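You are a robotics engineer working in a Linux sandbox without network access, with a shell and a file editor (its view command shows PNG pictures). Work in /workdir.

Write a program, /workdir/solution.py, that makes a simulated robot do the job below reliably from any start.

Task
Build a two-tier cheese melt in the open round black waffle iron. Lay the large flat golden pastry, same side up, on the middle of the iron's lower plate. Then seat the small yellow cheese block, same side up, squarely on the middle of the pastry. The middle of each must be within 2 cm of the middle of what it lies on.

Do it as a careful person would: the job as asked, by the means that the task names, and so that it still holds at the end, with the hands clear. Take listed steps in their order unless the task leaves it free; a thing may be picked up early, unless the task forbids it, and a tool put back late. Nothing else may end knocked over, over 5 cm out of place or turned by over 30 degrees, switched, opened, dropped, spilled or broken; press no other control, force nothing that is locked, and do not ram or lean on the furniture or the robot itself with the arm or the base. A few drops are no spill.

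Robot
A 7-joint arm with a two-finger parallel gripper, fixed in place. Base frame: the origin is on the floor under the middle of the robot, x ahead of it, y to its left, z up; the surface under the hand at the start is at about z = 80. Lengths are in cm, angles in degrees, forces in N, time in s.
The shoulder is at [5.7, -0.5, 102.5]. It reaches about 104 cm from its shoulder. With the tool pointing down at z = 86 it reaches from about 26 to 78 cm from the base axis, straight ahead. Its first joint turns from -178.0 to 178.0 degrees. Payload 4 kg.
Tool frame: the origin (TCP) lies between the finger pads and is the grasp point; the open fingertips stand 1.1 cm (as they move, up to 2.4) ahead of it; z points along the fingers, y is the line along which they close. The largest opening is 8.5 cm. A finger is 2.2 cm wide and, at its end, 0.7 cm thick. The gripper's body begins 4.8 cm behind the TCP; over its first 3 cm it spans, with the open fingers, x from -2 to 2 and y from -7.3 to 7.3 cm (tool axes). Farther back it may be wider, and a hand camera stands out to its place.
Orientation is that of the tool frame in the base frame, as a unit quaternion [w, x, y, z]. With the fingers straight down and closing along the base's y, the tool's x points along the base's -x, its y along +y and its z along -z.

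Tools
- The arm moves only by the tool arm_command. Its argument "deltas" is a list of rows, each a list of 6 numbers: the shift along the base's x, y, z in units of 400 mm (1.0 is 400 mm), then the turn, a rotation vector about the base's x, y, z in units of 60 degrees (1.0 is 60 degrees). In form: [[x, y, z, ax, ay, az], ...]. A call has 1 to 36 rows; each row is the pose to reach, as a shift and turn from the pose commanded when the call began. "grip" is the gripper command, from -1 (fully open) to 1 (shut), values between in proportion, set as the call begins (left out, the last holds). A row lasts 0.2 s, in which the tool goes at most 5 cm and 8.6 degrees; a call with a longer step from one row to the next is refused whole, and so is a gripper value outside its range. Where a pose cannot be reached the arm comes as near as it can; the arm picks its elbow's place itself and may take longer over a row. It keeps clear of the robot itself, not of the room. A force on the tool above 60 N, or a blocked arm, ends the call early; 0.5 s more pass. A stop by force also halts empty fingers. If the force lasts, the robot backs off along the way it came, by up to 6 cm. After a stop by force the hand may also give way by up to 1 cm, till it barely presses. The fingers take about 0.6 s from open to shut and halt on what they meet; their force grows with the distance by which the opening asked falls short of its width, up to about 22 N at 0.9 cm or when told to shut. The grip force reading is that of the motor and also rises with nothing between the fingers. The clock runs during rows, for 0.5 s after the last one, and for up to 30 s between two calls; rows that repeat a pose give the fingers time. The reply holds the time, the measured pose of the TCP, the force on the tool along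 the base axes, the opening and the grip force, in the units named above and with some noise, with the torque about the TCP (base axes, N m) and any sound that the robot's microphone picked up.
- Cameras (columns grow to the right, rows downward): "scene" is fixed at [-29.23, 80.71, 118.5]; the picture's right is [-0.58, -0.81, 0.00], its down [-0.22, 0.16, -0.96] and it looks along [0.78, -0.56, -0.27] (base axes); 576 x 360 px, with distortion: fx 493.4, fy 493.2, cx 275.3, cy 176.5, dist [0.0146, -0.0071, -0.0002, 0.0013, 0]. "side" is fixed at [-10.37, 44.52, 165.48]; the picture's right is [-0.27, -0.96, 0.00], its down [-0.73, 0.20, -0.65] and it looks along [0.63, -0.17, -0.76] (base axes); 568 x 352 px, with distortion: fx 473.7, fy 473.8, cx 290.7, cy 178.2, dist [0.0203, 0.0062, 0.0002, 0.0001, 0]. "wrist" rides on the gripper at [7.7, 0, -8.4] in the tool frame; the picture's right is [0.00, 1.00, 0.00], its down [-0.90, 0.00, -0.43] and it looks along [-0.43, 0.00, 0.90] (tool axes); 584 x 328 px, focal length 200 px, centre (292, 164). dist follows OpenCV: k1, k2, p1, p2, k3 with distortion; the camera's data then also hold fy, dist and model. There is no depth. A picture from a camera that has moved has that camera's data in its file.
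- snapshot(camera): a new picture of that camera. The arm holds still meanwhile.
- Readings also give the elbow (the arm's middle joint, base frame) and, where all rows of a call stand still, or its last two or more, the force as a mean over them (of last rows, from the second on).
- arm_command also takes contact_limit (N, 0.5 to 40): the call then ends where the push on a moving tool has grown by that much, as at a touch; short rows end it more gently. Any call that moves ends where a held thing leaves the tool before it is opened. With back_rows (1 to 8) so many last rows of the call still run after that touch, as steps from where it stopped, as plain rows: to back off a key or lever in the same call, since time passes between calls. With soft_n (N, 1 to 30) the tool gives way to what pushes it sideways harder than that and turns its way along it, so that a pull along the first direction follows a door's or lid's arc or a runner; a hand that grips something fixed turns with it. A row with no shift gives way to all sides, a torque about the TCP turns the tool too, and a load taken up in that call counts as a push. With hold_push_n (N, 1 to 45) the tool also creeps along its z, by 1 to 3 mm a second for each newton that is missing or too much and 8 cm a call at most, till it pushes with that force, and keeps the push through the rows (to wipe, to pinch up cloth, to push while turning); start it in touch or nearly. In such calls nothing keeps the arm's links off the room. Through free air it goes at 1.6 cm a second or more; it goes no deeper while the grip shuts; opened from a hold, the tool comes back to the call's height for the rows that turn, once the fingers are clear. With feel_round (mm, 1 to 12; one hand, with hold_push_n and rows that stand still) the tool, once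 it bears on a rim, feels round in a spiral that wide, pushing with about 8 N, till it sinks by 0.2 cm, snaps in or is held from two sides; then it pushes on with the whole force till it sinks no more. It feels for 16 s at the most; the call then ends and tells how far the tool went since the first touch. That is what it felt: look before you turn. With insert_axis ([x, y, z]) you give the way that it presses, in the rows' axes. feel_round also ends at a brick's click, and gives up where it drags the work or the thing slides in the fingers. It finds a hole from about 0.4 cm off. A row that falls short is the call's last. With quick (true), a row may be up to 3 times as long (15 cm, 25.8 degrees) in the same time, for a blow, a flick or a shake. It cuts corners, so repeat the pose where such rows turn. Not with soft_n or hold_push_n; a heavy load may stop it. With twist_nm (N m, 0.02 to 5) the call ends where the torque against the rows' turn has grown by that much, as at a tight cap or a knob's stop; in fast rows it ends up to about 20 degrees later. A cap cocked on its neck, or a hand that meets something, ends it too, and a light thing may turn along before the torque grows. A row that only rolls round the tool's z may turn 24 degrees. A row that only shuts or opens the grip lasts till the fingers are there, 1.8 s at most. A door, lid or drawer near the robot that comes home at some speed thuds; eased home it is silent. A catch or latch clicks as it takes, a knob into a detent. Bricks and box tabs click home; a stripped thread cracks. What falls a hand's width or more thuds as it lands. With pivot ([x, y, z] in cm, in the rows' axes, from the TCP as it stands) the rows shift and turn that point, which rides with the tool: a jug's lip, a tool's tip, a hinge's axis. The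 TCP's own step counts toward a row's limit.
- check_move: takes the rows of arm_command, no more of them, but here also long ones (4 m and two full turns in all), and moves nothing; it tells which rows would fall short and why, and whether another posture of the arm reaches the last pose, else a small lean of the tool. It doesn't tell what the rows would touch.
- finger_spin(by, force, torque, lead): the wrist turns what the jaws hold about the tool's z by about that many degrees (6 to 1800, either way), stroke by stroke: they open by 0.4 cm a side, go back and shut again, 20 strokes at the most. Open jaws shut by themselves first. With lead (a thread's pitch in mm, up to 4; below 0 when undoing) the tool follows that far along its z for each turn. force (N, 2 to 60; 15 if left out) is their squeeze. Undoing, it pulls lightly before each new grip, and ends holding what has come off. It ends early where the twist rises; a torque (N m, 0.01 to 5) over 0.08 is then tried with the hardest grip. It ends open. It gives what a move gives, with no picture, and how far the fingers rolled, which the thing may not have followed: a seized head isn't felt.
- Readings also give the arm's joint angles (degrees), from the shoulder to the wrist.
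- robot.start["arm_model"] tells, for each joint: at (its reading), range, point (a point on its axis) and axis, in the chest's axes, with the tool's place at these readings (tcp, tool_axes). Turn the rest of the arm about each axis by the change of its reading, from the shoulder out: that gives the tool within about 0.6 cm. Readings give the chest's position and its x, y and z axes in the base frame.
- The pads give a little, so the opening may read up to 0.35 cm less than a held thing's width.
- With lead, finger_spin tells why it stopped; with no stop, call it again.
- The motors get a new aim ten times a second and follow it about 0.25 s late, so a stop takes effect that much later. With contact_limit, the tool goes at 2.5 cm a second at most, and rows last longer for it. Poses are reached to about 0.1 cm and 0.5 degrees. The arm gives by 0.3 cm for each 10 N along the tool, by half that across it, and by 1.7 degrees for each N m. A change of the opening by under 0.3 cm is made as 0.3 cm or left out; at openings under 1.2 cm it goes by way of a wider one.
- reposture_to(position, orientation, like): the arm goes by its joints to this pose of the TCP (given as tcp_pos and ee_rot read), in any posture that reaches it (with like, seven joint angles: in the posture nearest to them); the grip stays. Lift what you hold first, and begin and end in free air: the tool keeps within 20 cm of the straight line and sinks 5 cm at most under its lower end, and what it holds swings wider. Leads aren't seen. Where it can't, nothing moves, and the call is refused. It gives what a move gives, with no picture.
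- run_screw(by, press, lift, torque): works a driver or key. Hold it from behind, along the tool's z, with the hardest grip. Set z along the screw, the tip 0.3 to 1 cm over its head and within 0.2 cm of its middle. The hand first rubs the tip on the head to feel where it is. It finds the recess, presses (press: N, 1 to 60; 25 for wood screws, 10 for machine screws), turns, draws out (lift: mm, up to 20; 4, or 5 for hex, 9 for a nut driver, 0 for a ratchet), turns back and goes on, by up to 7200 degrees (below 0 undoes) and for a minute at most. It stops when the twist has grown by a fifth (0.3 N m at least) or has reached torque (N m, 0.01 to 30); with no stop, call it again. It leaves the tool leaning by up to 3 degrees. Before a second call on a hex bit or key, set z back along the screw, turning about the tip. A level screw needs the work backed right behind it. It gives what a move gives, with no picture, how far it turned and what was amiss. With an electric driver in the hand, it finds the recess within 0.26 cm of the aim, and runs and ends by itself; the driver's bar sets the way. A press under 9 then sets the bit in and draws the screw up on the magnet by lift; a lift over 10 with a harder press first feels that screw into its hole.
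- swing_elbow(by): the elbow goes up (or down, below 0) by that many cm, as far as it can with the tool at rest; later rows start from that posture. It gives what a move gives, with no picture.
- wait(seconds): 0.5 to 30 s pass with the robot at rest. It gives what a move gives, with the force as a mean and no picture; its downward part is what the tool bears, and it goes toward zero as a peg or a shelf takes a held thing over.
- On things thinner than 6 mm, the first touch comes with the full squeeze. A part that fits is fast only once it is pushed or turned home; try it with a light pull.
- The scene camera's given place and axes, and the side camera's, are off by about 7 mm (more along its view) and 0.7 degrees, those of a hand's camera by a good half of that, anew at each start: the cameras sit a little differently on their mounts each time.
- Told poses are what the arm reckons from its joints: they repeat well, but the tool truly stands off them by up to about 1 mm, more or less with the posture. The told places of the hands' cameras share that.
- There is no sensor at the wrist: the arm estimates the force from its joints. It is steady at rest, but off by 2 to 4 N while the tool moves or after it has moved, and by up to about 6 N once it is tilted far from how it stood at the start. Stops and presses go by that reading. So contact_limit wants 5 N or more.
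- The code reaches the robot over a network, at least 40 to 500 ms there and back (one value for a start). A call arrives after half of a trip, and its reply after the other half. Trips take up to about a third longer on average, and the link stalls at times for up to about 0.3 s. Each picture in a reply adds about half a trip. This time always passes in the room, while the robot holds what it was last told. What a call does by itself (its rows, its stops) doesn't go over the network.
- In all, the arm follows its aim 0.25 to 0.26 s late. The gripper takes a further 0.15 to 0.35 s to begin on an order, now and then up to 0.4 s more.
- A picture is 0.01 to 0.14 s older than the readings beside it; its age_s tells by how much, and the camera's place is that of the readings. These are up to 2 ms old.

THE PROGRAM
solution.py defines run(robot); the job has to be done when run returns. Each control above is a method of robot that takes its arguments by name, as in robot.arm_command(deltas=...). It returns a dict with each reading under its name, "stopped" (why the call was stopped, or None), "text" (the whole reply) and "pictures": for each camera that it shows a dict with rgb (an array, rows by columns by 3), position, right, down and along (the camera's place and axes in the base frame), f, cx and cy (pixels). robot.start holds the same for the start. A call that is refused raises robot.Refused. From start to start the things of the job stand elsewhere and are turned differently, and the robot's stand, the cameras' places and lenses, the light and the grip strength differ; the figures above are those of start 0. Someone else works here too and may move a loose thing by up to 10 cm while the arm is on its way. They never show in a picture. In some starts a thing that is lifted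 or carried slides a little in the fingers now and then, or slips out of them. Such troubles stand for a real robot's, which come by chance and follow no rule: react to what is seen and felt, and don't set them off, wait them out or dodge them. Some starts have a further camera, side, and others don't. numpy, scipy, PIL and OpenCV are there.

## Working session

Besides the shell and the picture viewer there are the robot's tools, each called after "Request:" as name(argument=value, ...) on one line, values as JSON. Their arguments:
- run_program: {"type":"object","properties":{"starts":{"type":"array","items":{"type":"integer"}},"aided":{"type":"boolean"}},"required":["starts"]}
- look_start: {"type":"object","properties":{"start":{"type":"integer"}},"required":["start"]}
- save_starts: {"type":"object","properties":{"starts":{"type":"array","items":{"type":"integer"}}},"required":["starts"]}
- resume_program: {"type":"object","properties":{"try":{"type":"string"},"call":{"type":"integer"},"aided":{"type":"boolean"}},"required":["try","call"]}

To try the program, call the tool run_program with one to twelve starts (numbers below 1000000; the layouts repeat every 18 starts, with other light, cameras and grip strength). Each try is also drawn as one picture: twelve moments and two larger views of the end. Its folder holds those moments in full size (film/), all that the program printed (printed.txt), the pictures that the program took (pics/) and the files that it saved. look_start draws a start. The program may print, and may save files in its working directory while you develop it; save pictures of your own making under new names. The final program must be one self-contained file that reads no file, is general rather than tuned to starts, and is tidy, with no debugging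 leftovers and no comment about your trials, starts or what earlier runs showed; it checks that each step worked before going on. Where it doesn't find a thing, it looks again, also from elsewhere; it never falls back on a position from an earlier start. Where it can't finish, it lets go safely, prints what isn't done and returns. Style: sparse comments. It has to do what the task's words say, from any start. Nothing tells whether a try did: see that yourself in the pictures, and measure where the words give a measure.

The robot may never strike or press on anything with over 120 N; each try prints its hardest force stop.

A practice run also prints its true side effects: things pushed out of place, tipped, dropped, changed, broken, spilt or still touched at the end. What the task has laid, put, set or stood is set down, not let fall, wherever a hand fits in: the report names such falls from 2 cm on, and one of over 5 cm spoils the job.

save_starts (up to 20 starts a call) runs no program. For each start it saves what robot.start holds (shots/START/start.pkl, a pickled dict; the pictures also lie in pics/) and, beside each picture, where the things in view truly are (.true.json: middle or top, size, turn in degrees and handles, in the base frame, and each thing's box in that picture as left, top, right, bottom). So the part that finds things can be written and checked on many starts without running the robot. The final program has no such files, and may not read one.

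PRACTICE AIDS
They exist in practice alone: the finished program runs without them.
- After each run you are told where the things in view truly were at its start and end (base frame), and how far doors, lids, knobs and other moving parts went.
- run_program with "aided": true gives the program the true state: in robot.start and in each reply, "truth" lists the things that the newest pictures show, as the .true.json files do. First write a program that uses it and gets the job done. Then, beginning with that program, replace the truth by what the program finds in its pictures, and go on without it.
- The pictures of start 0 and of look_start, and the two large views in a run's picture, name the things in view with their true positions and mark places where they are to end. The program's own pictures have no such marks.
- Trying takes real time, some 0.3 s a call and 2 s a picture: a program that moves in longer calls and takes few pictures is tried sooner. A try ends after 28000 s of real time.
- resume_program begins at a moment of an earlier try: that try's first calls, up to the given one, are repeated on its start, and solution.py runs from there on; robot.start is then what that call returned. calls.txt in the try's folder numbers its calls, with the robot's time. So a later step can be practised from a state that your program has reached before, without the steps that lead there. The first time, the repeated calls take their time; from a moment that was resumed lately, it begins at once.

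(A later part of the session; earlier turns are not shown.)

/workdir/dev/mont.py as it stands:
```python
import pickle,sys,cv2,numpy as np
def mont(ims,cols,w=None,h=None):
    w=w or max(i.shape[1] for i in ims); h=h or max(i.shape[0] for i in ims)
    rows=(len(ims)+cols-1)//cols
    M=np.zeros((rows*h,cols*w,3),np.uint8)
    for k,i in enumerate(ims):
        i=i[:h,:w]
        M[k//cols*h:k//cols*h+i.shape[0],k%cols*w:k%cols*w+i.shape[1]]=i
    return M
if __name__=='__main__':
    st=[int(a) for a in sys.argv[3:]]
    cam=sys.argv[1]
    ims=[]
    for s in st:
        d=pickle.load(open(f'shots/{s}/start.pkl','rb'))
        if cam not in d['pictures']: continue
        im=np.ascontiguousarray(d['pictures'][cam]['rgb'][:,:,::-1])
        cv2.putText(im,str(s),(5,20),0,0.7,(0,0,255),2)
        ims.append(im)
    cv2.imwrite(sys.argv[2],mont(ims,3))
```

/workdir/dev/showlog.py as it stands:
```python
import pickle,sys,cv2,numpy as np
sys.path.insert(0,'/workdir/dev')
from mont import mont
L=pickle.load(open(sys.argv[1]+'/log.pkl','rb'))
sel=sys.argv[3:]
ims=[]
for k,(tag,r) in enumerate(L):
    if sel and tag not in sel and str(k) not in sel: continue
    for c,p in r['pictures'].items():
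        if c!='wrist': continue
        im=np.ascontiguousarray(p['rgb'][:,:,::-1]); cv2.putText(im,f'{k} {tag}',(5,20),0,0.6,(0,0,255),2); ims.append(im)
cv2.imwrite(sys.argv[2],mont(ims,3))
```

Request:
run_program(starts=[2,7,10,16,22,28])

```text
start 2: the program ran to its end; ended at 85 s after 58 calls; force stops 0; side effects: none; picture: runs/010_start2/film.png
truly, at the start (base frame, cm): cheese pastry middle [45.0, 49.3, 81.1], turned -90.0 degrees; waffle iron plate top [63.5, 26.5, 84.1], turned -90.0 degrees; yellow cheese block middle [32.9, 27.9, 81.7], turned -115.0 degrees; white cheese piece middle [35.0, 14.0, 81.5], turned -90.0 degrees; olive tongs arm middle [64.7, 48.5, 88.8], turned to -0.0 degrees (shut 0.0, open 7.0); waffle iron middle [62.8, 26.5, 83.0], turned -90.0 degrees; olives pail middle [66.0, 46.8, 87.5], turned -28.0 degrees; olive tongs middle [66.6, 50.4, 90.7], turned -85.0 degrees; waffle iron lid middle [72.9, 26.5, 95.5], turned to 84.0 degrees (shut 0.0, open 84.0)
truly, at the end (base frame, cm): cheese pastry middle [63.5, 26.7, 85.2], turned 1.0 degrees; waffle iron plate top [63.5, 26.5, 84.1], turned -90.0 degrees; yellow cheese block middle [63.5, 26.8, 87.9], turned -89.0 degrees; waffle iron lid middle [72.9, 26.5, 95.5], turned to 84.0 degrees (shut 0.0, open 84.0); waffle iron middle [62.8, 26.5, 83.0], turned -90.0 degrees; olive tongs arm middle [64.7, 48.5, 88.8], turned to -0.0 degrees (shut 0.0, open 7.0); olives pail middle [66.0, 46.8, 87.5], turned -28.0 degrees; white cheese piece middle [35.0, 14.0, 81.5], turned -90.0 degrees; olive tongs middle [66.6, 50.4, 90.7], turned -85.0 degrees; party grill middle [61.5, -4.0, 84.6], turned -86.0 degrees; grill tray middle [57.2, -4.0,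 82.2], slid to 0.0 (shut 0.0, open 19.0)
truly, parts that move: olive tongs arm turns from 0 (shut) to 7 (open) degrees: -0 at the start, -0 to -0 on the way, -0 at the end; waffle iron lid turns from 0 (shut) to 84 (open) degrees: 84 at the start, 84 to 84 on the way, 84 at the end; grill tray slides from 0 (shut) to 190 (open) mm: 0 at the start, 0 to 0 on the way, 0 at the end
The pastry is in place.
The cheese block is in place.

start 7: the program ran to its end; ended at 77 s after 59 calls; force stops 0; side effects: none; picture: runs/010_start7/film.png
truly, at the start (base frame, cm): cheese pastry middle [37.9, 45.1, 81.1], turned -90.0 degrees; waffle iron plate top [58.5, 21.5, 84.1], turned -90.0 degrees; yellow cheese block middle [26.1, 25.8, 81.7], turned -138.0 degrees; white cheese piece middle [30.0, 9.0, 81.5], turned -90.0 degrees; waffle iron middle [57.9, 21.5, 83.0], turned -90.0 degrees; waffle iron lid middle [67.9, 21.5, 95.5], turned to 84.0 degrees (shut 0.0, open 84.0); olive tongs arm middle [59.7, 43.5, 88.8], turned to -0.0 degrees (shut 0.0, open 7.0); olive tongs middle [61.6, 45.4, 90.7], turned -85.0 degrees
truly, at the end (base frame, cm): cheese pastry middle [58.5, 21.7, 85.2], turned 1.0 degrees; waffle iron plate top [58.5, 21.5, 84.1], turned -90.0 degrees; yellow cheese block middle [58.5, 21.8, 87.9], turned -178.0 degrees; waffle iron lid middle [67.9, 21.5, 95.5], turned to 84.0 degrees (shut 0.0, open 84.0); waffle iron middle [57.9, 21.5, 83.0], turned -90.0 degrees; olive tongs arm middle [59.7, 43.5, 88.8], turned to -0.0 degrees (shut 0.0, open 7.0); olives pail middle [61.0, 41.8, 87.5], turned -28.0 degrees; white cheese piece middle [30.0, 9.0, 81.5], turned -90.0 degrees; olive tongs middle [61.6, 45.4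, 90.7], turned -85.0 degrees; party grill middle [56.5, -9.0, 84.6], turned -86.0 degrees; grill tray middle [52.2, -9.1, 82.2], slid to 0.0 (shut 0.0, open 19.0)
truly, parts that move: waffle iron lid turns from 0 (shut) to 84 (open) degrees: 84 at the start, 84 to 84 on the way, 84 at the end; olive tongs arm turns from 0 (shut) to 7 (open) degrees: -0 at the start, -0 to -0 on the way, -0 at the end; grill tray slides from 0 (shut) to 190 (open) mm: 0 at the start, 0 to 0 on the way, 0 at the end
The pastry is in place.
The cheese block is in place.

start 10: the program ran to its end; ended at 132 s after 84 calls; force stops 0; side effects: none; picture: runs/010_start10/film.png
truly, at the start (base frame, cm): cheese pastry middle [52.2, 61.6, 81.1], turned -90.0 degrees; waffle iron plate top [63.5, 21.5, 84.1], turned -90.0 degrees; yellow cheese block middle [34.4, 28.0, 81.7], turned -97.0 degrees; white cheese piece middle [35.0, 9.0, 81.5], turned -90.0 degrees
truly, at the end (base frame, cm): cheese pastry middle [63.5, 21.5, 85.2], turned 2.0 degrees; waffle iron plate top [63.5, 21.5, 84.1], turned -90.0 degrees; yellow cheese block middle [63.5, 21.4, 87.9], turned -88.0 degrees; waffle iron lid middle [72.9, 21.5, 95.5], turned to 84.0 degrees (shut 0.0, open 84.0); waffle iron middle [62.9, 21.5, 83.0], turned -90.0 degrees; olive tongs arm middle [64.7, 43.5, 88.8], turned to -0.0 degrees (shut 0.0, open 7.0); white cheese piece middle [35.0, 9.0, 81.5], turned -90.0 degrees; olives pail middle [66.0, 41.8, 87.5], turned -28.0 degrees; olive tongs middle [66.6, 45.4, 90.7], turned -85.0 degrees; party grill middle [61.5, -9.0, 84.6], turned -86.0 degrees; grill tray middle [57.2, -9.1, 82.2], slid to 0.0 (shut 0.0, open 19.0)
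truly, parts that move: olive tongs arm turns from 0 (shut) to 7 (open) degrees: -0 at the start, -0 to -0 on the way, -0 at the end; waffle iron lid turns from 0 (shut) to 84 (open) degrees: 84 at the start, 84 to 84 on the way, 84 at the end; grill tray slides from 0 (shut) to 190 (open) mm: 0 at the start, 0 to 0 on the way, 0 at the end
The pastry slipped out of the fingers; picking it up again.
The pastry is in place.
The cheese block is in place.

start 16: the program ran to its end; ended at 92 s after 64 calls; force stops 0; side effects: none; picture: runs/010_start16/film.png
truly, at the start (base frame, cm): cheese pastry middle [43.0, 50.9, 81.1], turned -90.0 degrees; waffle iron plate top [63.5, 26.5, 84.1], turned -90.0 degrees; yellow cheese block middle [41.9, 16.9, 81.7], turned -56.0 degrees; white cheese piece middle [35.0, 14.0, 81.5], turned -90.0 degrees
truly, at the end (base frame, cm): cheese pastry middle [63.4, 26.6, 85.2], turned 0.0 degrees; waffle iron plate top [63.5, 26.5, 84.1], turned -90.0 degrees; yellow cheese block middle [63.3, 26.6, 87.9], turned -1.0 degrees; waffle iron lid middle [72.9, 26.5, 95.5], turned to 84.0 degrees (shut 0.0, open 84.0); waffle iron middle [62.9, 26.5, 83.0], turned -90.0 degrees; olive tongs arm middle [64.7, 48.5, 88.8], turned to -0.0 degrees (shut 0.0, open 7.0); olives pail middle [66.0, 46.8, 87.5], turned -28.0 degrees; white cheese piece middle [35.0, 14.0, 81.5], turned -90.0 degrees; olive tongs middle [66.6, 50.4, 90.7], turned -85.0 degrees; party grill middle [61.5, -4.0, 84.6], turned -86.0 degrees; grill tray middle [57.2, -4.1, 82.2], slid to 0.0 (shut 0.0, open 19.0)
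truly, parts that move: olive tongs arm turns from 0 (shut) to 7 (open) degrees: -0 at the start, -0 to -0 on the way, -0 at the end; waffle iron lid turns from 0 (shut) to 84 (open) degrees: 84 at the start, 84 to 84 on the way, 84 at the end; grill tray slides from 0 (shut) to 190 (open) mm: 0 at the start, 0 to 0 on the way, 0 at the end
The pastry is in place.
The cheese block is in place.

start 22: the program ran to its end; ended at 94 s after 65 calls; force stops 0; side effects: none; picture: runs/010_start22/film.png
truly, at the start (base frame, cm): cheese pastry middle [46.5, 38.7, 81.1], turned -90.0 degrees; waffle iron plate top [68.5, 21.5, 84.1], turned -90.0 degrees; yellow cheese block middle [37.7, 16.4, 81.7], turned -179.0 degrees; white cheese piece middle [40.0, 9.0, 81.5], turned -90.0 degrees; waffle iron middle [67.9, 21.5, 83.0], turned -90.0 degrees; waffle iron lid middle [77.9, 21.5, 95.5], turned to 84.0 degrees (shut 0.0, open 84.0); olive tongs arm middle [69.7, 43.5, 88.8], turned to -0.0 degrees (shut 0.0, open 7.0); olives pail middle [71.0, 41.8, 87.5], turned -28.0 degrees; olive tongs middle [71.6, 45.4, 90.7], turned -85.0 degrees
truly, at the end (base frame, cm): cheese pastry middle [68.5, 21.6, 85.2], turned 1.0 degrees; waffle iron plate top [68.5, 21.5, 84.1], turned -90.0 degrees; yellow cheese block middle [68.3, 21.8, 87.9], turned -88.0 degrees; waffle iron lid middle [77.9, 21.5, 95.5], turned to 84.0 degrees (shut 0.0, open 84.0); waffle iron middle [67.9, 21.5, 83.0], turned -90.0 degrees; olive tongs arm middle [69.7, 43.5, 88.8], turned to -0.0 degrees (shut 0.0, open 7.0); olives pail middle [71.0, 41.8, 87.5], turned -28.0 degrees; white cheese piece middle [40.0, 9.0, 81.5], turned -90.0 degrees; olive tongs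 middle [71.6, 45.4, 90.7], turned -85.0 degrees; party grill middle [66.5, -9.0, 84.6], turned -86.0 degrees; grill tray middle [62.2, -9.1, 82.2], slid to 0.0 (shut 0.0, open 19.0)
truly, parts that move: waffle iron lid turns from 0 (shut) to 84 (open) degrees: 84 at the start, 84 to 84 on the way, 84 at the end; olive tongs arm turns from 0 (shut) to 7 (open) degrees: -0 at the start, -0 to -0 on the way, -0 at the end; grill tray slides from 0 (shut) to 190 (open) mm: 0 at the start, 0 to 0 on the way, 0 at the end
The pastry is in place.
The cheese block is in place.

start 28: the program ran to its end; ended at 194 s after 105 calls; force stops 0; side effects: none; picture: runs/010_start28/film.png
truly, at the start (base frame, cm): cheese pastry middle [52.2, 61.6, 81.1], turned -90.0 degrees; waffle iron plate top [63.5, 21.5, 84.1], turned -90.0 degrees; yellow cheese block middle [34.4, 28.0, 81.7], turned -97.0 degrees; white cheese piece middle [35.0, 9.0, 81.5], turned -90.0 degrees
truly, at the end (base frame, cm): cheese pastry middle [51.9, 52.2, 81.1], turned -81.0 degrees; waffle iron plate top [63.5, 21.5, 84.1], turned -90.0 degrees; yellow cheese block middle [34.4, 28.0, 81.7], turned -97.0 degrees; waffle iron lid middle [72.9, 21.5, 95.5], turned to 84.0 degrees (shut 0.0, open 84.0); waffle iron middle [62.8, 21.5, 83.0], turned -90.0 degrees; white cheese piece middle [35.0, 9.0, 81.5], turned -90.0 degrees; olive tongs arm middle [69.3, 42.6, 88.4], turned to -0.0 degrees (shut 0.0, open 7.0); olives pail middle [69.8, 41.7, 87.5], turned -31.0 degrees; olive tongs middle [71.4, 44.4, 90.2], turned -95.0 degrees; party grill middle [61.5, -9.0, 84.6], turned -86.0 degrees; grill tray middle [57.2, -9.0, 82.2], slid to 0.0 (shut 0.0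, open 19.0)
truly, parts that move: olive tongs arm turns from 0 (shut) to 7 (open) degrees: -0 at the start, -0 to -0 on the way, -0 at the end; waffle iron lid turns from 0 (shut) to 84 (open) degrees: 84 at the start, 84 to 84 on the way, 84 at the end; grill tray slides from 0 (shut) to 190 (open) mm: 0 at the start, 0 to 0 on the way, 0 at the end
The pastry slipped out of the fingers; picking it up again.
The pastry slipped out of the fingers; picking it up again.
Stopped: the pastry could not be gripped.
The pastry is NOT in place.
The cheese block is NOT in place.
```

```bash
cd /workdir; cat runs/010_start28/log.txt | cut -c1-170 | sed 's/np.float64//g' | head -150; python3 dev/showlog.py runs/010_start28 /tmp/a.png $(seq 1 18)
```

```text
survey 1.8 [33.02, 35.02, 116.05] F [-0.8, 0.5, -0.6] o 8.53 0.0 j7 127.4  
  pic 1 survey
    mount_shift (array([ 0.23,  0.03, -0.5 ]), np.float32(0.92732024))
    spot pastry [52.22 61.4  81.1 ] yaw 85.0 tilt 0 fit 0.95
    spot cheese block [34.27 28.11 81.75] yaw -90.9 tilt 0 fit 0.98
find_iron 7.2 [52.06, 21.05, 106.97] F [0.2, -0.3, -1.0] o 8.53 0.1 j7 157.6  
  pic 2 find_iron
    refine_iron Iron(centre=array([63.49, 21.43, 84.1 ]), heading=(-1.0))
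    choose_grasp Stance(tcp=array([52.16, 60.68, 82.35]), yaw=(-94.99470575004663), lean=30)
travel 14.7 [51.59, 55.24, 91.95] F [0.9, -1.7, 0.4] o 8.53 0.0 j7 66.1  
  pic 3 approach
    spot pastry [52.26 61.34 81.1 ] yaw 92.6 tilt 0 fit 0.87
    choose_grasp Stance(tcp=array([52.29, 60.61, 82.35]), yaw=(-87.44638684429904), lean=30)
grip 17.8 [51.68, 55.18, 91.84] F [0.7, -1.5, 1.4] o 8.53 0.1 j7 66.2  
approach 19.4 [52.36, 58.12, 86.78] F [-1.4, -1.4, -0.9] o 8.53 0.1 j7 71.8  
  pic 4 approach
    spot pastry [52.24 61.42 81.1 ] yaw 90.7 tilt 0 fit 0.89
approach 23.4 [52.25, 60.77, 82.27] F [0.0, -1.6, 0.4] o 8.53 0.1 j7 69.8  
  pic 5 approach
    spot pastry [52.28 61.42 81.1 ] yaw 90.7 tilt 0 fit 0.70
grip 26.7 [52.27, 60.66, 82.27] F [-0.1, -1.3, -0.3] o 6.57 0.8 j7 70.0 stopped in row 3: the held thing left the tool; the commande 
grip 29.1 [52.31, 60.68, 82.17] F [0.3, -0.7, -0.6] o 6.32 6.8 j7 70.0 stopped in row 3: the held thing left the tool; the commande 
rest 30.6 [52.35, 60.68, 82.27] F [0.2, -0.8, -0.9] o 5.8 10.1 j7 70.0  
carry 32.7 [52.32, 60.65, 83.71] F [1.1, -1.3, -2.1] o 5.95 13.1 j7 68.7  
carry 34.0 [52.31, 60.63, 87.61] F [1.3, -2.3, -2.9] o 6.17 0.0 j7 65.8  
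rest 35.5 [52.35, 60.65, 87.53] F [1.4, -2.2, -2.9] o 6.17 0.1 j7 65.9  
rest 37.0 [52.35, 60.66, 87.54] F [1.4, -2.2, -2.9] o 6.17 0.1 j7 65.9  
grip 38.9 [52.35, 60.65, 87.54] F [1.4, -2.2, -2.9] o 8.53 0.1 j7 65.9  
withdraw 41.1 [52.42, 55.17, 97.03] F [0.8, -0.4, 0.2] o 8.53 0.0 j7 66.2  
  pic 6 transfer
    spot pastry [52.24 61.62 81.1 ] yaw 91.0 tilt 0 fit 0.94
    choose_grasp Stance(tcp=array([52.25, 60.9 , 82.35]), yaw=(-89.01147604861796), lean=30)
travel 43.3 [52.33, 55.41, 91.98] F [-1.0, -1.7, 0.9] o 8.53 0.1 j7 69.8  
  pic 7 approach
    spot pastry [52.25 61.63 81.09] yaw 91.2 tilt 0 fit 0.93
    choose_grasp Stance(tcp=array([52.26, 60.9 , 82.35]), yaw=(-88.7557111065463), lean=30)
grip 45.7 [52.34, 55.4, 91.94] F [-1.0, -1.5, 0.4] o 8.53 0.2 j7 69.7  
approach 47.5 [52.37, 58.45, 86.59] F [-0.1, -1.9, 0.8] o 8.53 0.0 j7 70.1  
  pic 8 approach
    spot pastry None
    choose_grasp Stance(tcp=array([52.26, 60.9 , 82.35]), yaw=(-88.7557111065463), lean=30)
travel 50.1 [52.31, 55.37, 92.02] F [1.1, -0.6, -2.5] o 8.53 0.1 j7 70.1  
  pic 9 approach
    spot pastry [51.83 51.97 81.1 ] yaw 97.9 tilt 0 fit 0.93
    choose_grasp Stance(tcp=array([51.93, 51.25, 82.35]), yaw=(-82.06103863293686), lean=30)
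travel 53.7 [52.77, 45.9, 92.35] F [-4.2, 0.2, 7.8] o 8.53 0.1 j7 87.4  
  pic 10 approach
    spot pastry [51.95 51.85 81.1 ] yaw 99.0 tilt 0 fit 0.94
    choose_grasp Stance(tcp=array([52.07, 51.14, 82.35]), yaw=(-81.04334181804796), lean=30)
grip 56.0 [52.79, 45.9, 92.32] F [-3.6, 0.4, 6.9] o 8.53 0.0 j7 87.5  
approach 57.8 [52.67, 49.51, 89.84] F [-10.4, -3.0, 42.4] o 8.56 0.1 j7 88.9  
  pic 11 approach
    spot pastry [51.95 51.85 81.1 ] yaw 99.0 tilt 0 fit 0.76
approach 60.0 [52.73, 49.57, 89.85] F [-0.6, -1.3, 0.8] o 8.53 0.0 j7 88.3 stopped in row 2: the force on the tool changed by as much a 
approach 65.8 [52.26, 50.58, 85.2] F [0.8, -1.2, 1.2] o 8.53 0.1 j7 86.8  
approach 69.8 [52.17, 51.15, 82.36] F [0.5, -1.9, 0.3] o 8.53 0.1 j7 89.0  
  pic 12 approach
    spot pastry [51.95 51.85 81.1 ] yaw 99.0 tilt 0 fit 0.61
grip 73.1 [52.07, 51.17, 82.32] F [1.3, -1.8, -0.5] o 6.45 1.0 j7 88.7  
grip 75.2 [52.09, 51.12, 82.26] F [1.4, -1.9, -1.4] o 6.32 1.7 j7 88.8 stopped in row 3: the held thing left the tool; the commande 
grip 77.7 [52.12, 51.1, 82.24] F [2.3, -2.0, -0.8] o 6.08 2.9 j7 88.8  
grip 78.9 [52.13, 51.04, 82.31] F [2.8, -2.8, 1.1] o 5.89 5.5 j7 88.8 stopped in row 1: the held thing left the tool; the commande 
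rest 80.3 [52.15, 51.06, 82.4] F [1.5, -2.4, 0.8] o 5.83 5.1 j7 88.7  
carry 82.5 [52.11, 51.06, 83.87] F [0.6, -2.6, -3.1] o 5.64 4.5 j7 87.3  
carry 83.9 [52.16, 51.02, 87.49] F [1.2, -0.5, 0.3] o 5.55 0.0 j7 84.1 stopped in row 2: the held thing left the tool; the commande 
rest 85.4 [52.17, 51.02, 87.51] F [0.9, -0.7, 0.3] o 5.55 0.1 j7 84.1  
rest 86.8 [52.17, 51.02, 87.51] F [1.0, -0.8, 0.4] o 5.55 0.0 j7 84.1  
grip 88.7 [52.17, 51.02, 87.51] F [1.0, -0.8, 0.3] o 8.53 0.1 j7 84.1  
withdraw 90.8 [52.96, 45.58, 96.98] F [0.4, -0.2, -0.3] o 8.53 0.0 j7 82.1  
  pic 13 transfer
    spot pastry [52.   51.97 81.1 ] yaw 99.0 tilt 0 fit 0.96
    choose_grasp Stance(tcp=array([52.12, 51.25, 82.35]), yaw=(-81.04949651768996), lean=30)
travel 93.0 [52.99, 45.87, 91.92] F [0.9, -1.5, -0.9] o 8.53 0.1 j7 87.1  
  pic 14 approach
    spot pastry [51.96 51.99 81.1 ] yaw 99.0 tilt 0 fit 0.93
    choose_grasp Stance(tcp=array([52.07, 51.27, 82.35]), yaw=(-81.03308815313312), lean=30)
grip 95.5 [52.97, 45.87, 91.95] F [1.0, -1.6, -1.3] o 8.53 0.1 j7 87.0  
approach 97.2 [52.36, 48.78, 86.67] F [1.3, -1.9, -0.2] o 8.53 0.0 j7 88.2  
  pic 15 approach
    spot pastry [51.98 52.05 81.1 ] yaw 99.0 tilt 0 fit 0.74
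approach 101.4 [52.12, 51.32, 82.34] F [2.0, -2.7, 0.6] o 8.53 0.1 j7 87.9  
  pic 16 approach
    spot pastry None
    choose_grasp Stance(tcp=array([52.1 , 51.33, 82.35]), yaw=(-81.04331203087548), lean=30)
travel 105.8 [53.03, 45.88, 91.85] F [-0.4, -0.7, -0.6] o 8.53 0.1 j7 87.4  
  pic 17 approach
    spot pastry [51.95 51.99 81.1 ] yaw 99.0 tilt 0 fit 0.94
    choose_grasp Stance(tcp=array([52.07, 51.28, 82.35]), yaw=(-81.04485635607801), lean=30)
grip 108.2 [52.98, 45.86, 91.87] F [0.0, -0.3, -0.7] o 8.53 0.1 j7 87.4  
approach 109.8 [52.47, 48.82, 86.66] F [0.5, -1.3, 2.5] o 8.53 0.1 j7 87.6  
  pic 18 approach
    spot pastry [51.95 51.99 81.1 ] yaw 99.0 tilt 0 fit 0.62
approach 113.6 [52.09, 51.33, 82.37] F [2.1, -2.9, 1.1] o 8.53 0.0 j7 87.7  
  pic 19 approach
    spot pastry None
    choose_grasp Stance(tcp=array([52.07, 51.28, 82.35]), yaw=(-81.04485635607801), lean=30)
travel 119.0 [52.94, 45.84, 91.98] F [0.3, -2.8, -0.6] o 8.53 0.1 j7 87.7  
  pic 20 approach
    spot pastry [51.97 51.97 81.09] yaw 99.0 tilt 0 fit 0.93
    choose_grasp Stance(tcp=array([52.08, 51.26, 82.35]), yaw=(-81.04561849800444), lean=30)
grip 121.4 [52.86, 45.88, 91.96] F [1.4, -2.8, -0.6] o 8.53 0.1 j7 87.7  
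approach 123.2 [52.53, 48.85, 86.63] F [0.2, -2.9, 0.7] o 8.53 0.1 j7 87.9  
  pic 21 approach
    spot pastry [51.97 51.97 81.09] yaw 99.0 tilt 0 fit 0.62
approach 127.8 [52.15, 51.07, 82.35] F [0.7, -1.1, -0.6] o 8.53 0.1 j7 89.3  
  pic 22 approach
    spot pastry None
    choose_grasp Stance(tcp=array([52.08, 51.26, 82.35]), yaw=(-81.04561849800444), lean=30)
travel 132.3 [52.94, 45.91, 91.82] F [0.6, -1.6, 0.2] o 8.53 0.1 j7 87.5  
  pic 23 approach
    spot pastry [51.97 51.97 81.09] yaw 99.0 tilt 0 fit 0.73
    choose_grasp Stance(tcp=array([52.08, 51.26, 82.35]), yaw=(-81.04561849800444), lean=30)
grip 134.8 [52.91, 45.89, 91.84] F [0.8, -1.4, 0.3] o 8.53 0.0 j7 87.6  
approach 136.3 [52.4, 48.83, 86.76] F [1.6, -1.8, -0.3] o 8.53 0.0 j7 87.3  
  pic 24 approach
    spot pastry [51.97 52.04 81.09] yaw 98.9 tilt 0 fit 0.89
approach 140.2 [52.15, 51.35, 82.31] F [2.7, -2.1, 1.5] o 8.53 0.0 j7 88.2  
  pic 25 approach
    spot pastry None
    choose_grasp Stance(tcp=array([52.08, 51.33, 82.35]), yaw=(-81.05851570773444), lean=30)
travel 144.6 [52.92, 45.79, 91.84] F [0.3, -1.3, 0.1] o 8.53 0.1 j7 87.8  
  pic 26 approach
    spot pastry [51.97 52.04 81.09] yaw 98.9 tilt 0 fit 0.73
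    choose_grasp Stance(tcp=array([52.08, 51.33, 82.35]), yaw=(-81.05851570773444), lean=30)
grip 146.9 [52.94, 45.81, 91.89] F [0.5, -1.2, 0.2] o 8.53 0.0 j7 87.9  
approach 148.7 [52.42, 48.91, 86.59] F [-0.1, -2.4, 0.9] o 8.53 0.0 j7 88.4  
  pic 27 approach
    spot pastry [51.95 52.05 81.09] yaw 99.0 tilt 0 fit 0.93
approach 152.4 [52.09, 51.38, 82.45] F [1.1, -1.6, 0.7] o 8.53 0.1 j7 88.3  
  pic 28 approach
    spot pastry None
    choose_grasp Stance(tcp=array([52.06, 51.33, 82.34]), yaw=(-81.02736949675966), lean=30)
travel 156.8 [52.96, 45.85, 91.85] F [0.5, -0.4, -0.7] o 8.53 0.1 j7 87.6  
  pic 29 approach
    spot pastry [51.95 52.05 81.09] yaw 99.0 tilt 0 fit 0.74
    choose_grasp Stance(tcp=array([52.06, 51.33, 82.34]), yaw=(-81.02736949675966), lean=30)
grip 159.2 [52.91, 45.84, 91.86] F [0.9, -0.4, -0.5] o 8.53 0.0 j7 87.6  
approach 161.1 [52.54, 48.9, 86.59] F [0.7, -2.0, 1.2] o 8.53 0.0 j7 88.1  
  pic 30 approach
    spot pastry None
    choose_grasp Stance(tcp=array([52.06, 51.33, 82.34]), yaw=(-81.02736949675966), lean=30)
travel 163.8 [52.89, 45.8, 91.94] F [1.6, -0.5, -0.5] o 8.53 0.1 j7 87.3  
  pic 31 approach
    spot pastry [51.95 52.05 81.09] yaw 99.0 tilt 0 fit 0.75
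    choose_grasp Stance(tcp=array([52.06, 51.33, 82.34]), yaw=(-81.02736949675966), lean=30)
grip 166.3 [52.87, 45.83, 91.93] F [1.6, -0.4, -0.4] o 8.53 0.0 j7 87.3  
approach 168.0 [52.37, 48.94, 86.62] F [1.7, -0.6, 2.3] o 8.53 0.1 j7 88.4  
  pic 32 approach
    spot pastry [51.95 52.05 81.09] yaw 99.0 tilt 0 fit 0.64
approach 172.1 [52.17, 51.33, 82.4] F [0.1, -2.1, 0.2] o 8.53 0.0 j7 88.8  
```

View /workdir/runs/010_start28/film.png

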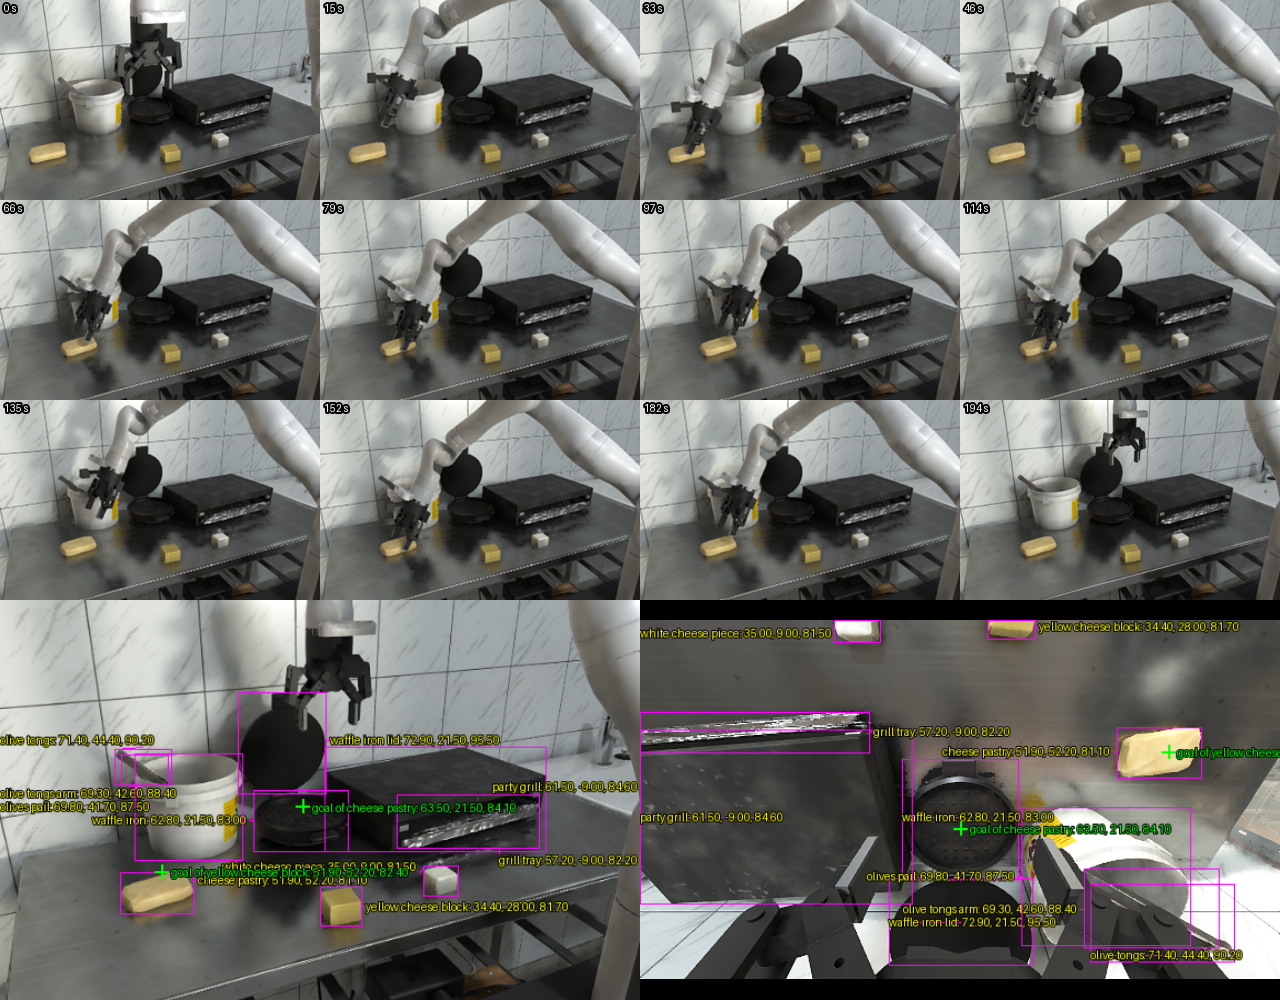

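View /tmp/a.png

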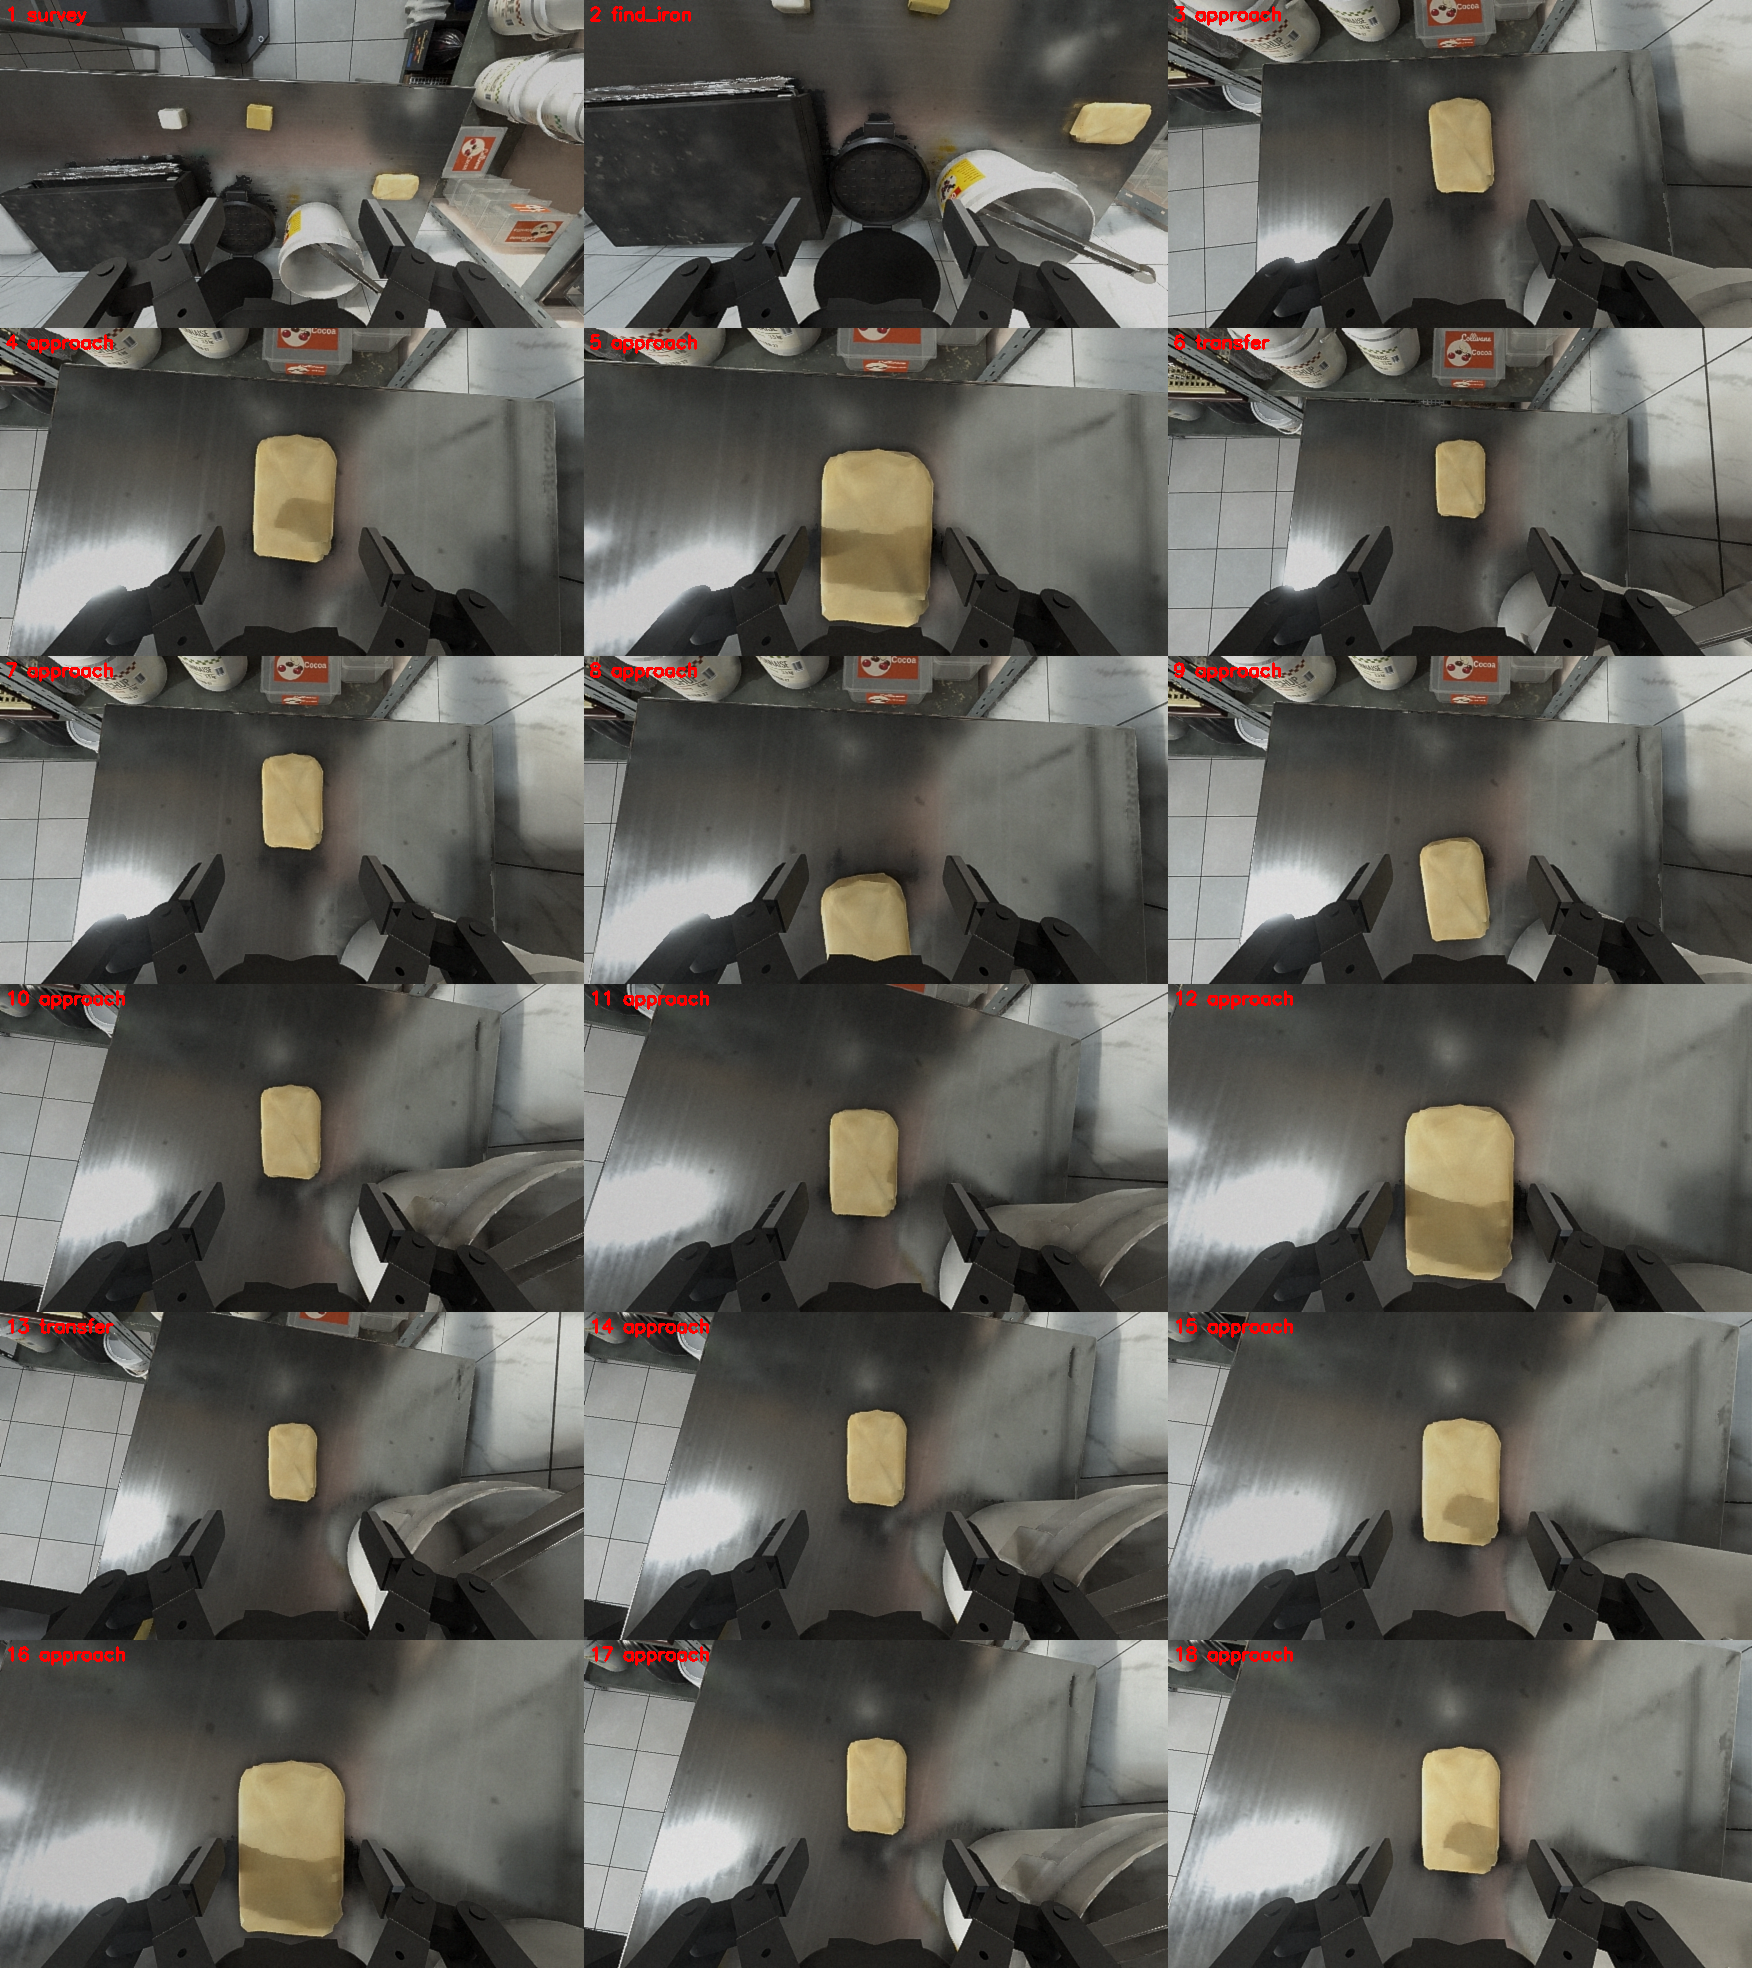

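```bash
cd /workdir; cat runs/010_start10/log.txt | cut -c1-170 | sed 's/np.float64//g' | head -75; head -20 runs/010_start28/calls.txt; ls runs/010_start28 runs/010_start28/film; cat shots/10/pics/000_scene.true.json | python3 -c "
import json,sys
for t in json.load(sys.stdin)['things']: print(t)"
```

```text
survey 2.4 [33.03, 34.99, 115.98] F [-0.6, 1.4, -1.3] o 8.5 0.1 j7 127.8  
  pic 1 survey
    mount_shift (array([-0.35,  0.04, -0.08]), np.float32(0.9253565))
    spot pastry [51.73 61.15 81.1 ] yaw 88.6 tilt 0 fit 0.98
    spot cheese block [34.33 27.73 81.75] yaw -95.5 tilt 0 fit 0.98
find_iron 7.3 [52.7, 19.8, 106.97] F [-0.2, 0.2, 0.1] o 8.5 0.0 j7 163.3  
  pic 2 find_iron
    refine_iron Iron(centre=array([63.48, 21.26, 84.1 ]), heading=(0.5))
    choose_grasp Stance(tcp=array([51.71, 60.43, 82.35]), yaw=(-91.4351599426974), lean=30)
travel 13.8 [51.58, 54.9, 91.9] F [2.2, 1.3, -0.9] o 8.5 0.0 j7 69.2  
  pic 3 approach
    spot pastry [52.07 61.74 81.1 ] yaw 89.9 tilt 0 fit 0.94
    choose_grasp Stance(tcp=array([52.07, 61.02, 82.35]), yaw=(-90.07727193762311), lean=30)
grip 15.7 [51.53, 54.97, 91.88] F [2.1, 1.0, -1.2] o 8.5 0.0 j7 69.2  
approach 17.3 [52.06, 58.54, 86.7] F [1.0, 0.5, -0.1] o 8.5 0.1 j7 69.8  
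  pic 4 approach
    spot pastry [52.13 61.76 81.1 ] yaw 90.9 tilt 0 fit 0.92
approach 20.9 [52.14, 61.05, 82.32] F [1.2, -1.4, 1.8] o 8.5 0.1 j7 70.1  
  pic 5 approach
    spot pastry [52.19 61.72 81.09] yaw 91.0 tilt 0 fit 0.84
grip 23.4 [52.15, 61.04, 82.38] F [1.4, -0.9, 2.1] o 6.55 0.9 j7 70.2  
grip 25.1 [52.14, 61.03, 82.41] F [0.6, -1.4, 2.4] o 6.24 2.4 j7 70.2  
grip 26.7 [52.14, 61.02, 82.43] F [0.9, -1.1, 1.9] o 6.04 2.8 j7 70.2  
grip 28.2 [52.16, 61.0, 82.43] F [1.3, -0.9, 4.0] o 5.73 6.0 j7 70.3  
rest 29.4 [52.16, 61.0, 82.43] F [1.3, -0.8, 4.1] o 5.73 6.1 j7 70.3  
carry 30.9 [52.17, 61.0, 83.84] F [2.4, -1.2, -0.6] o 5.73 5.7 j7 69.1  
carry 32.0 [52.12, 60.97, 87.79] F [-1.1, 0.5, -1.8] o 5.73 5.6 j7 66.4  
carry 33.1 [49.3, 61.06, 87.72] F [1.0, 0.4, -1.0] o 5.69 4.0 j7 66.7 stopped in row 2: the held thing left the tool; the commande 
carry 34.5 [41.14, 60.82, 87.76] F [0.3, 0.1, -1.8] o 5.69 4.1 j7 66.4  
carry 38.2 [42.46, 21.11, 87.72] F [-0.4, 1.3, -2.4] o 5.69 4.0 j7 14.6  
carry 39.4 [44.44, 21.07, 89.98] F [-1.5, 1.3, -1.1] o 5.69 4.6 j7 12.4  
carry 41.3 [57.85, 21.21, 89.91] F [-1.8, 1.0, 1.1] o 5.54 0.1 j7 19.5  
rest 42.5 [57.81, 21.22, 89.96] F [-1.4, 0.8, 0.5] o 5.54 0.1 j7 19.7  
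rest 43.8 [57.81, 21.21, 89.96] F [-1.4, 0.8, 0.5] o 5.54 0.1 j7 19.7  
grip 45.5 [57.81, 21.22, 89.95] F [-1.3, 1.4, -0.2] o 8.5 0.1 j7 18.9  
withdraw 47.6 [52.22, 21.23, 99.55] F [0.4, 1.4, -1.8] o 8.5 0.1 j7 6.3  
  pic 6 transfer
    spot pastry [45.11 21.12 81.1 ] yaw 4.8 tilt 0 fit 0.94
    choose_grasp Stance(tcp=array([45.11, 21.12, 82.06]), yaw=(-175.16683743689242), lean=0)
travel 49.9 [45.15, 21.13, 92.97] F [0.3, -0.5, -2.0] o 8.5 0.1 j7 11.4  
  pic 7 approach
    spot pastry [44.92 21.16 81.1 ] yaw 6.4 tilt 0 fit 0.91
    choose_grasp Stance(tcp=array([44.92, 21.16, 82.06]), yaw=(-173.5837328139741), lean=0)
grip 51.9 [45.17, 21.14, 93.0] F [-0.5, 0.2, -2.0] o 8.5 0.0 j7 11.4  
approach 53.2 [44.89, 21.1, 87.04] F [1.4, 0.6, -0.6] o 8.5 0.1 j7 17.0  
  pic 8 approach
    spot pastry [44.8  21.09 81.1 ] yaw 6.5 tilt 0 fit 0.73
approach 56.9 [44.8, 21.12, 82.06] F [-1.2, 1.5, 0.2] o 8.5 0.0 j7 21.6  
  pic 9 approach
    spot pastry [44.84 21.1  81.09] yaw 6.5 tilt 0 fit 0.81
grip 59.2 [44.8, 21.14, 82.09] F [0.0, 1.0, -0.2] o 6.55 1.1 j7 21.5  
grip 60.7 [44.78, 21.13, 82.13] F [-0.1, 0.9, 1.1] o 6.24 2.2 j7 21.5  
grip 62.5 [44.78, 21.12, 82.17] F [0.1, 0.9, 0.9] o 6.04 3.4 j7 21.5  
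grip 64.2 [44.79, 21.11, 82.16] F [-0.1, 1.0, 2.3] o 5.77 5.6 j7 21.4  
rest 65.4 [44.79, 21.11, 82.16] F [0.0, 1.1, 2.5] o 5.77 6.0 j7 21.4  
carry 66.7 [44.8, 21.2, 83.6] F [0.8, 1.3, -1.6] o 5.97 1.3 j7 20.4  
rest 68.0 [44.8, 21.17, 83.56] F [0.7, 1.4, -1.6] o 5.73 5.1 j7 20.4  
carry 69.2 [44.79, 21.11, 87.52] F [1.3, 0.7, -1.7] o 5.73 5.7 j7 17.4  
carry 70.3 [41.48, 21.13, 87.39] F [-1.2, 0.7, -1.8] o 5.73 5.1 j7 16.1  
carry 75.8 [42.48, 21.1, 87.53] F [-0.5, 1.8, -2.2] o 5.73 4.5 j7 154.7  
carry 76.8 [42.48, 21.03, 87.41] F [-0.6, 1.3, -2.5] o 5.73 5.3 j7 160.5  
carry 78.0 [44.45, 21.13, 89.74] F [-1.0, 1.8, -2.6] o 5.73 5.1 j7 160.6  
carry 80.0 [58.6, 21.24, 89.71] F [0.4, 1.0, -1.2] o 5.73 5.6 j7 165.4  
  pic 10 deliver
    held_pose [58.85 21.06 87.8 ] yaw -179.5 tilt 10 fit 0.78
    refine_iron Iron(centre=array([63.48, 21.42, 84.1 ]), heading=(0.5))
    target (array([63.48, 21.42, 84.1 ]), (0.5))
carry 81.7 [63.11, 21.49, 89.69] F [-1.4, 0.6, -2.8] o 5.73 5.3 j7 165.7  
  pic 11 deliver
    held_pose [63.4  21.43 87.91] yaw -178.6 tilt 12 fit 0.91
    refine_iron Iron(centre=array([63.48, 21.42, 84.1 ]), heading=(0.5))
    target (array([63.48, 21.42, 84.1 ]), (0.5))
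lower 83.2 [63.21, 21.57, 89.75] F [-0.9, 0.9, -1.8] o 5.73 5.6 j7 165.6  
lower 84.9 [63.17, 21.48, 87.61] F [0.2, 0.2, -0.8] o 5.73 5.5 j7 165.8  
lower 87.7 [63.17, 21.46, 86.51] F [0.5, 1.7, 1.4] o 5.73 5.4 j7 166.7 stopped in row 9: the force on the tool changed by as much a 
1 1.8 s arm_command
2 2.2 s snapshot
3 7.2 s arm_command
4 7.8 s snapshot
5 14.7 s arm_command
6 15.1 s snapshot
7 17.8 s arm_command
8 19.4 s arm_command
9 19.9 s snapshot
10 23.4 s arm_command
11 23.9 s snapshot
12 26.7 s arm_command
13 29.1 s arm_command
14 30.6 s wait
15 32.7 s arm_command
16 34.0 s arm_command
17 35.5 s wait
18 37.0 s wait
19 38.9 s arm_command
20 41.1 s arm_command
runs/010_start28:
calls.txt
film
film.png
log.pkl
log.txt
pics
printed.txt
solution.py

runs/010_start28/film:
00_0s.png
01_15s.png
02_33s.png
03_46s.png
04_66s.png
05_79s.png
06_97s.png
07_114s.png
08_135s.png
09_152s.png
10_182s.png
11_194s.png
{'name': 'cheese pastry', 'centre': [52.2, 61.6, 81.1], 'size': [11.0, 7.0, 2.2], 'yaw': -90.0, 'tilt': 0, 'foot_top_z': [80.0, 82.2], 'box': [76, 265, 159, 309]}
{'name': 'waffle iron plate', 'top': [63.5, 21.5, 84.1], 'size': [12.0, 12.0], 'yaw': -90.0}
{'name': 'yellow cheese block', 'centre': [34.4, 28.0, 81.7], 'size': [5.0, 4.5, 3.5], 'yaw': -97.0, 'tilt': 0, 'foot_top_z': [80.0, 83.5], 'box': [315, 221, 350, 250]}
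{'name': 'white cheese piece', 'centre': [35.0, 9.0, 81.5], 'size': [4.5, 4.0, 3.0], 'yaw': -90.0, 'tilt': 0, 'foot_top_z': [80.0, 83.0], 'box': [354, 202, 377, 222]}
```

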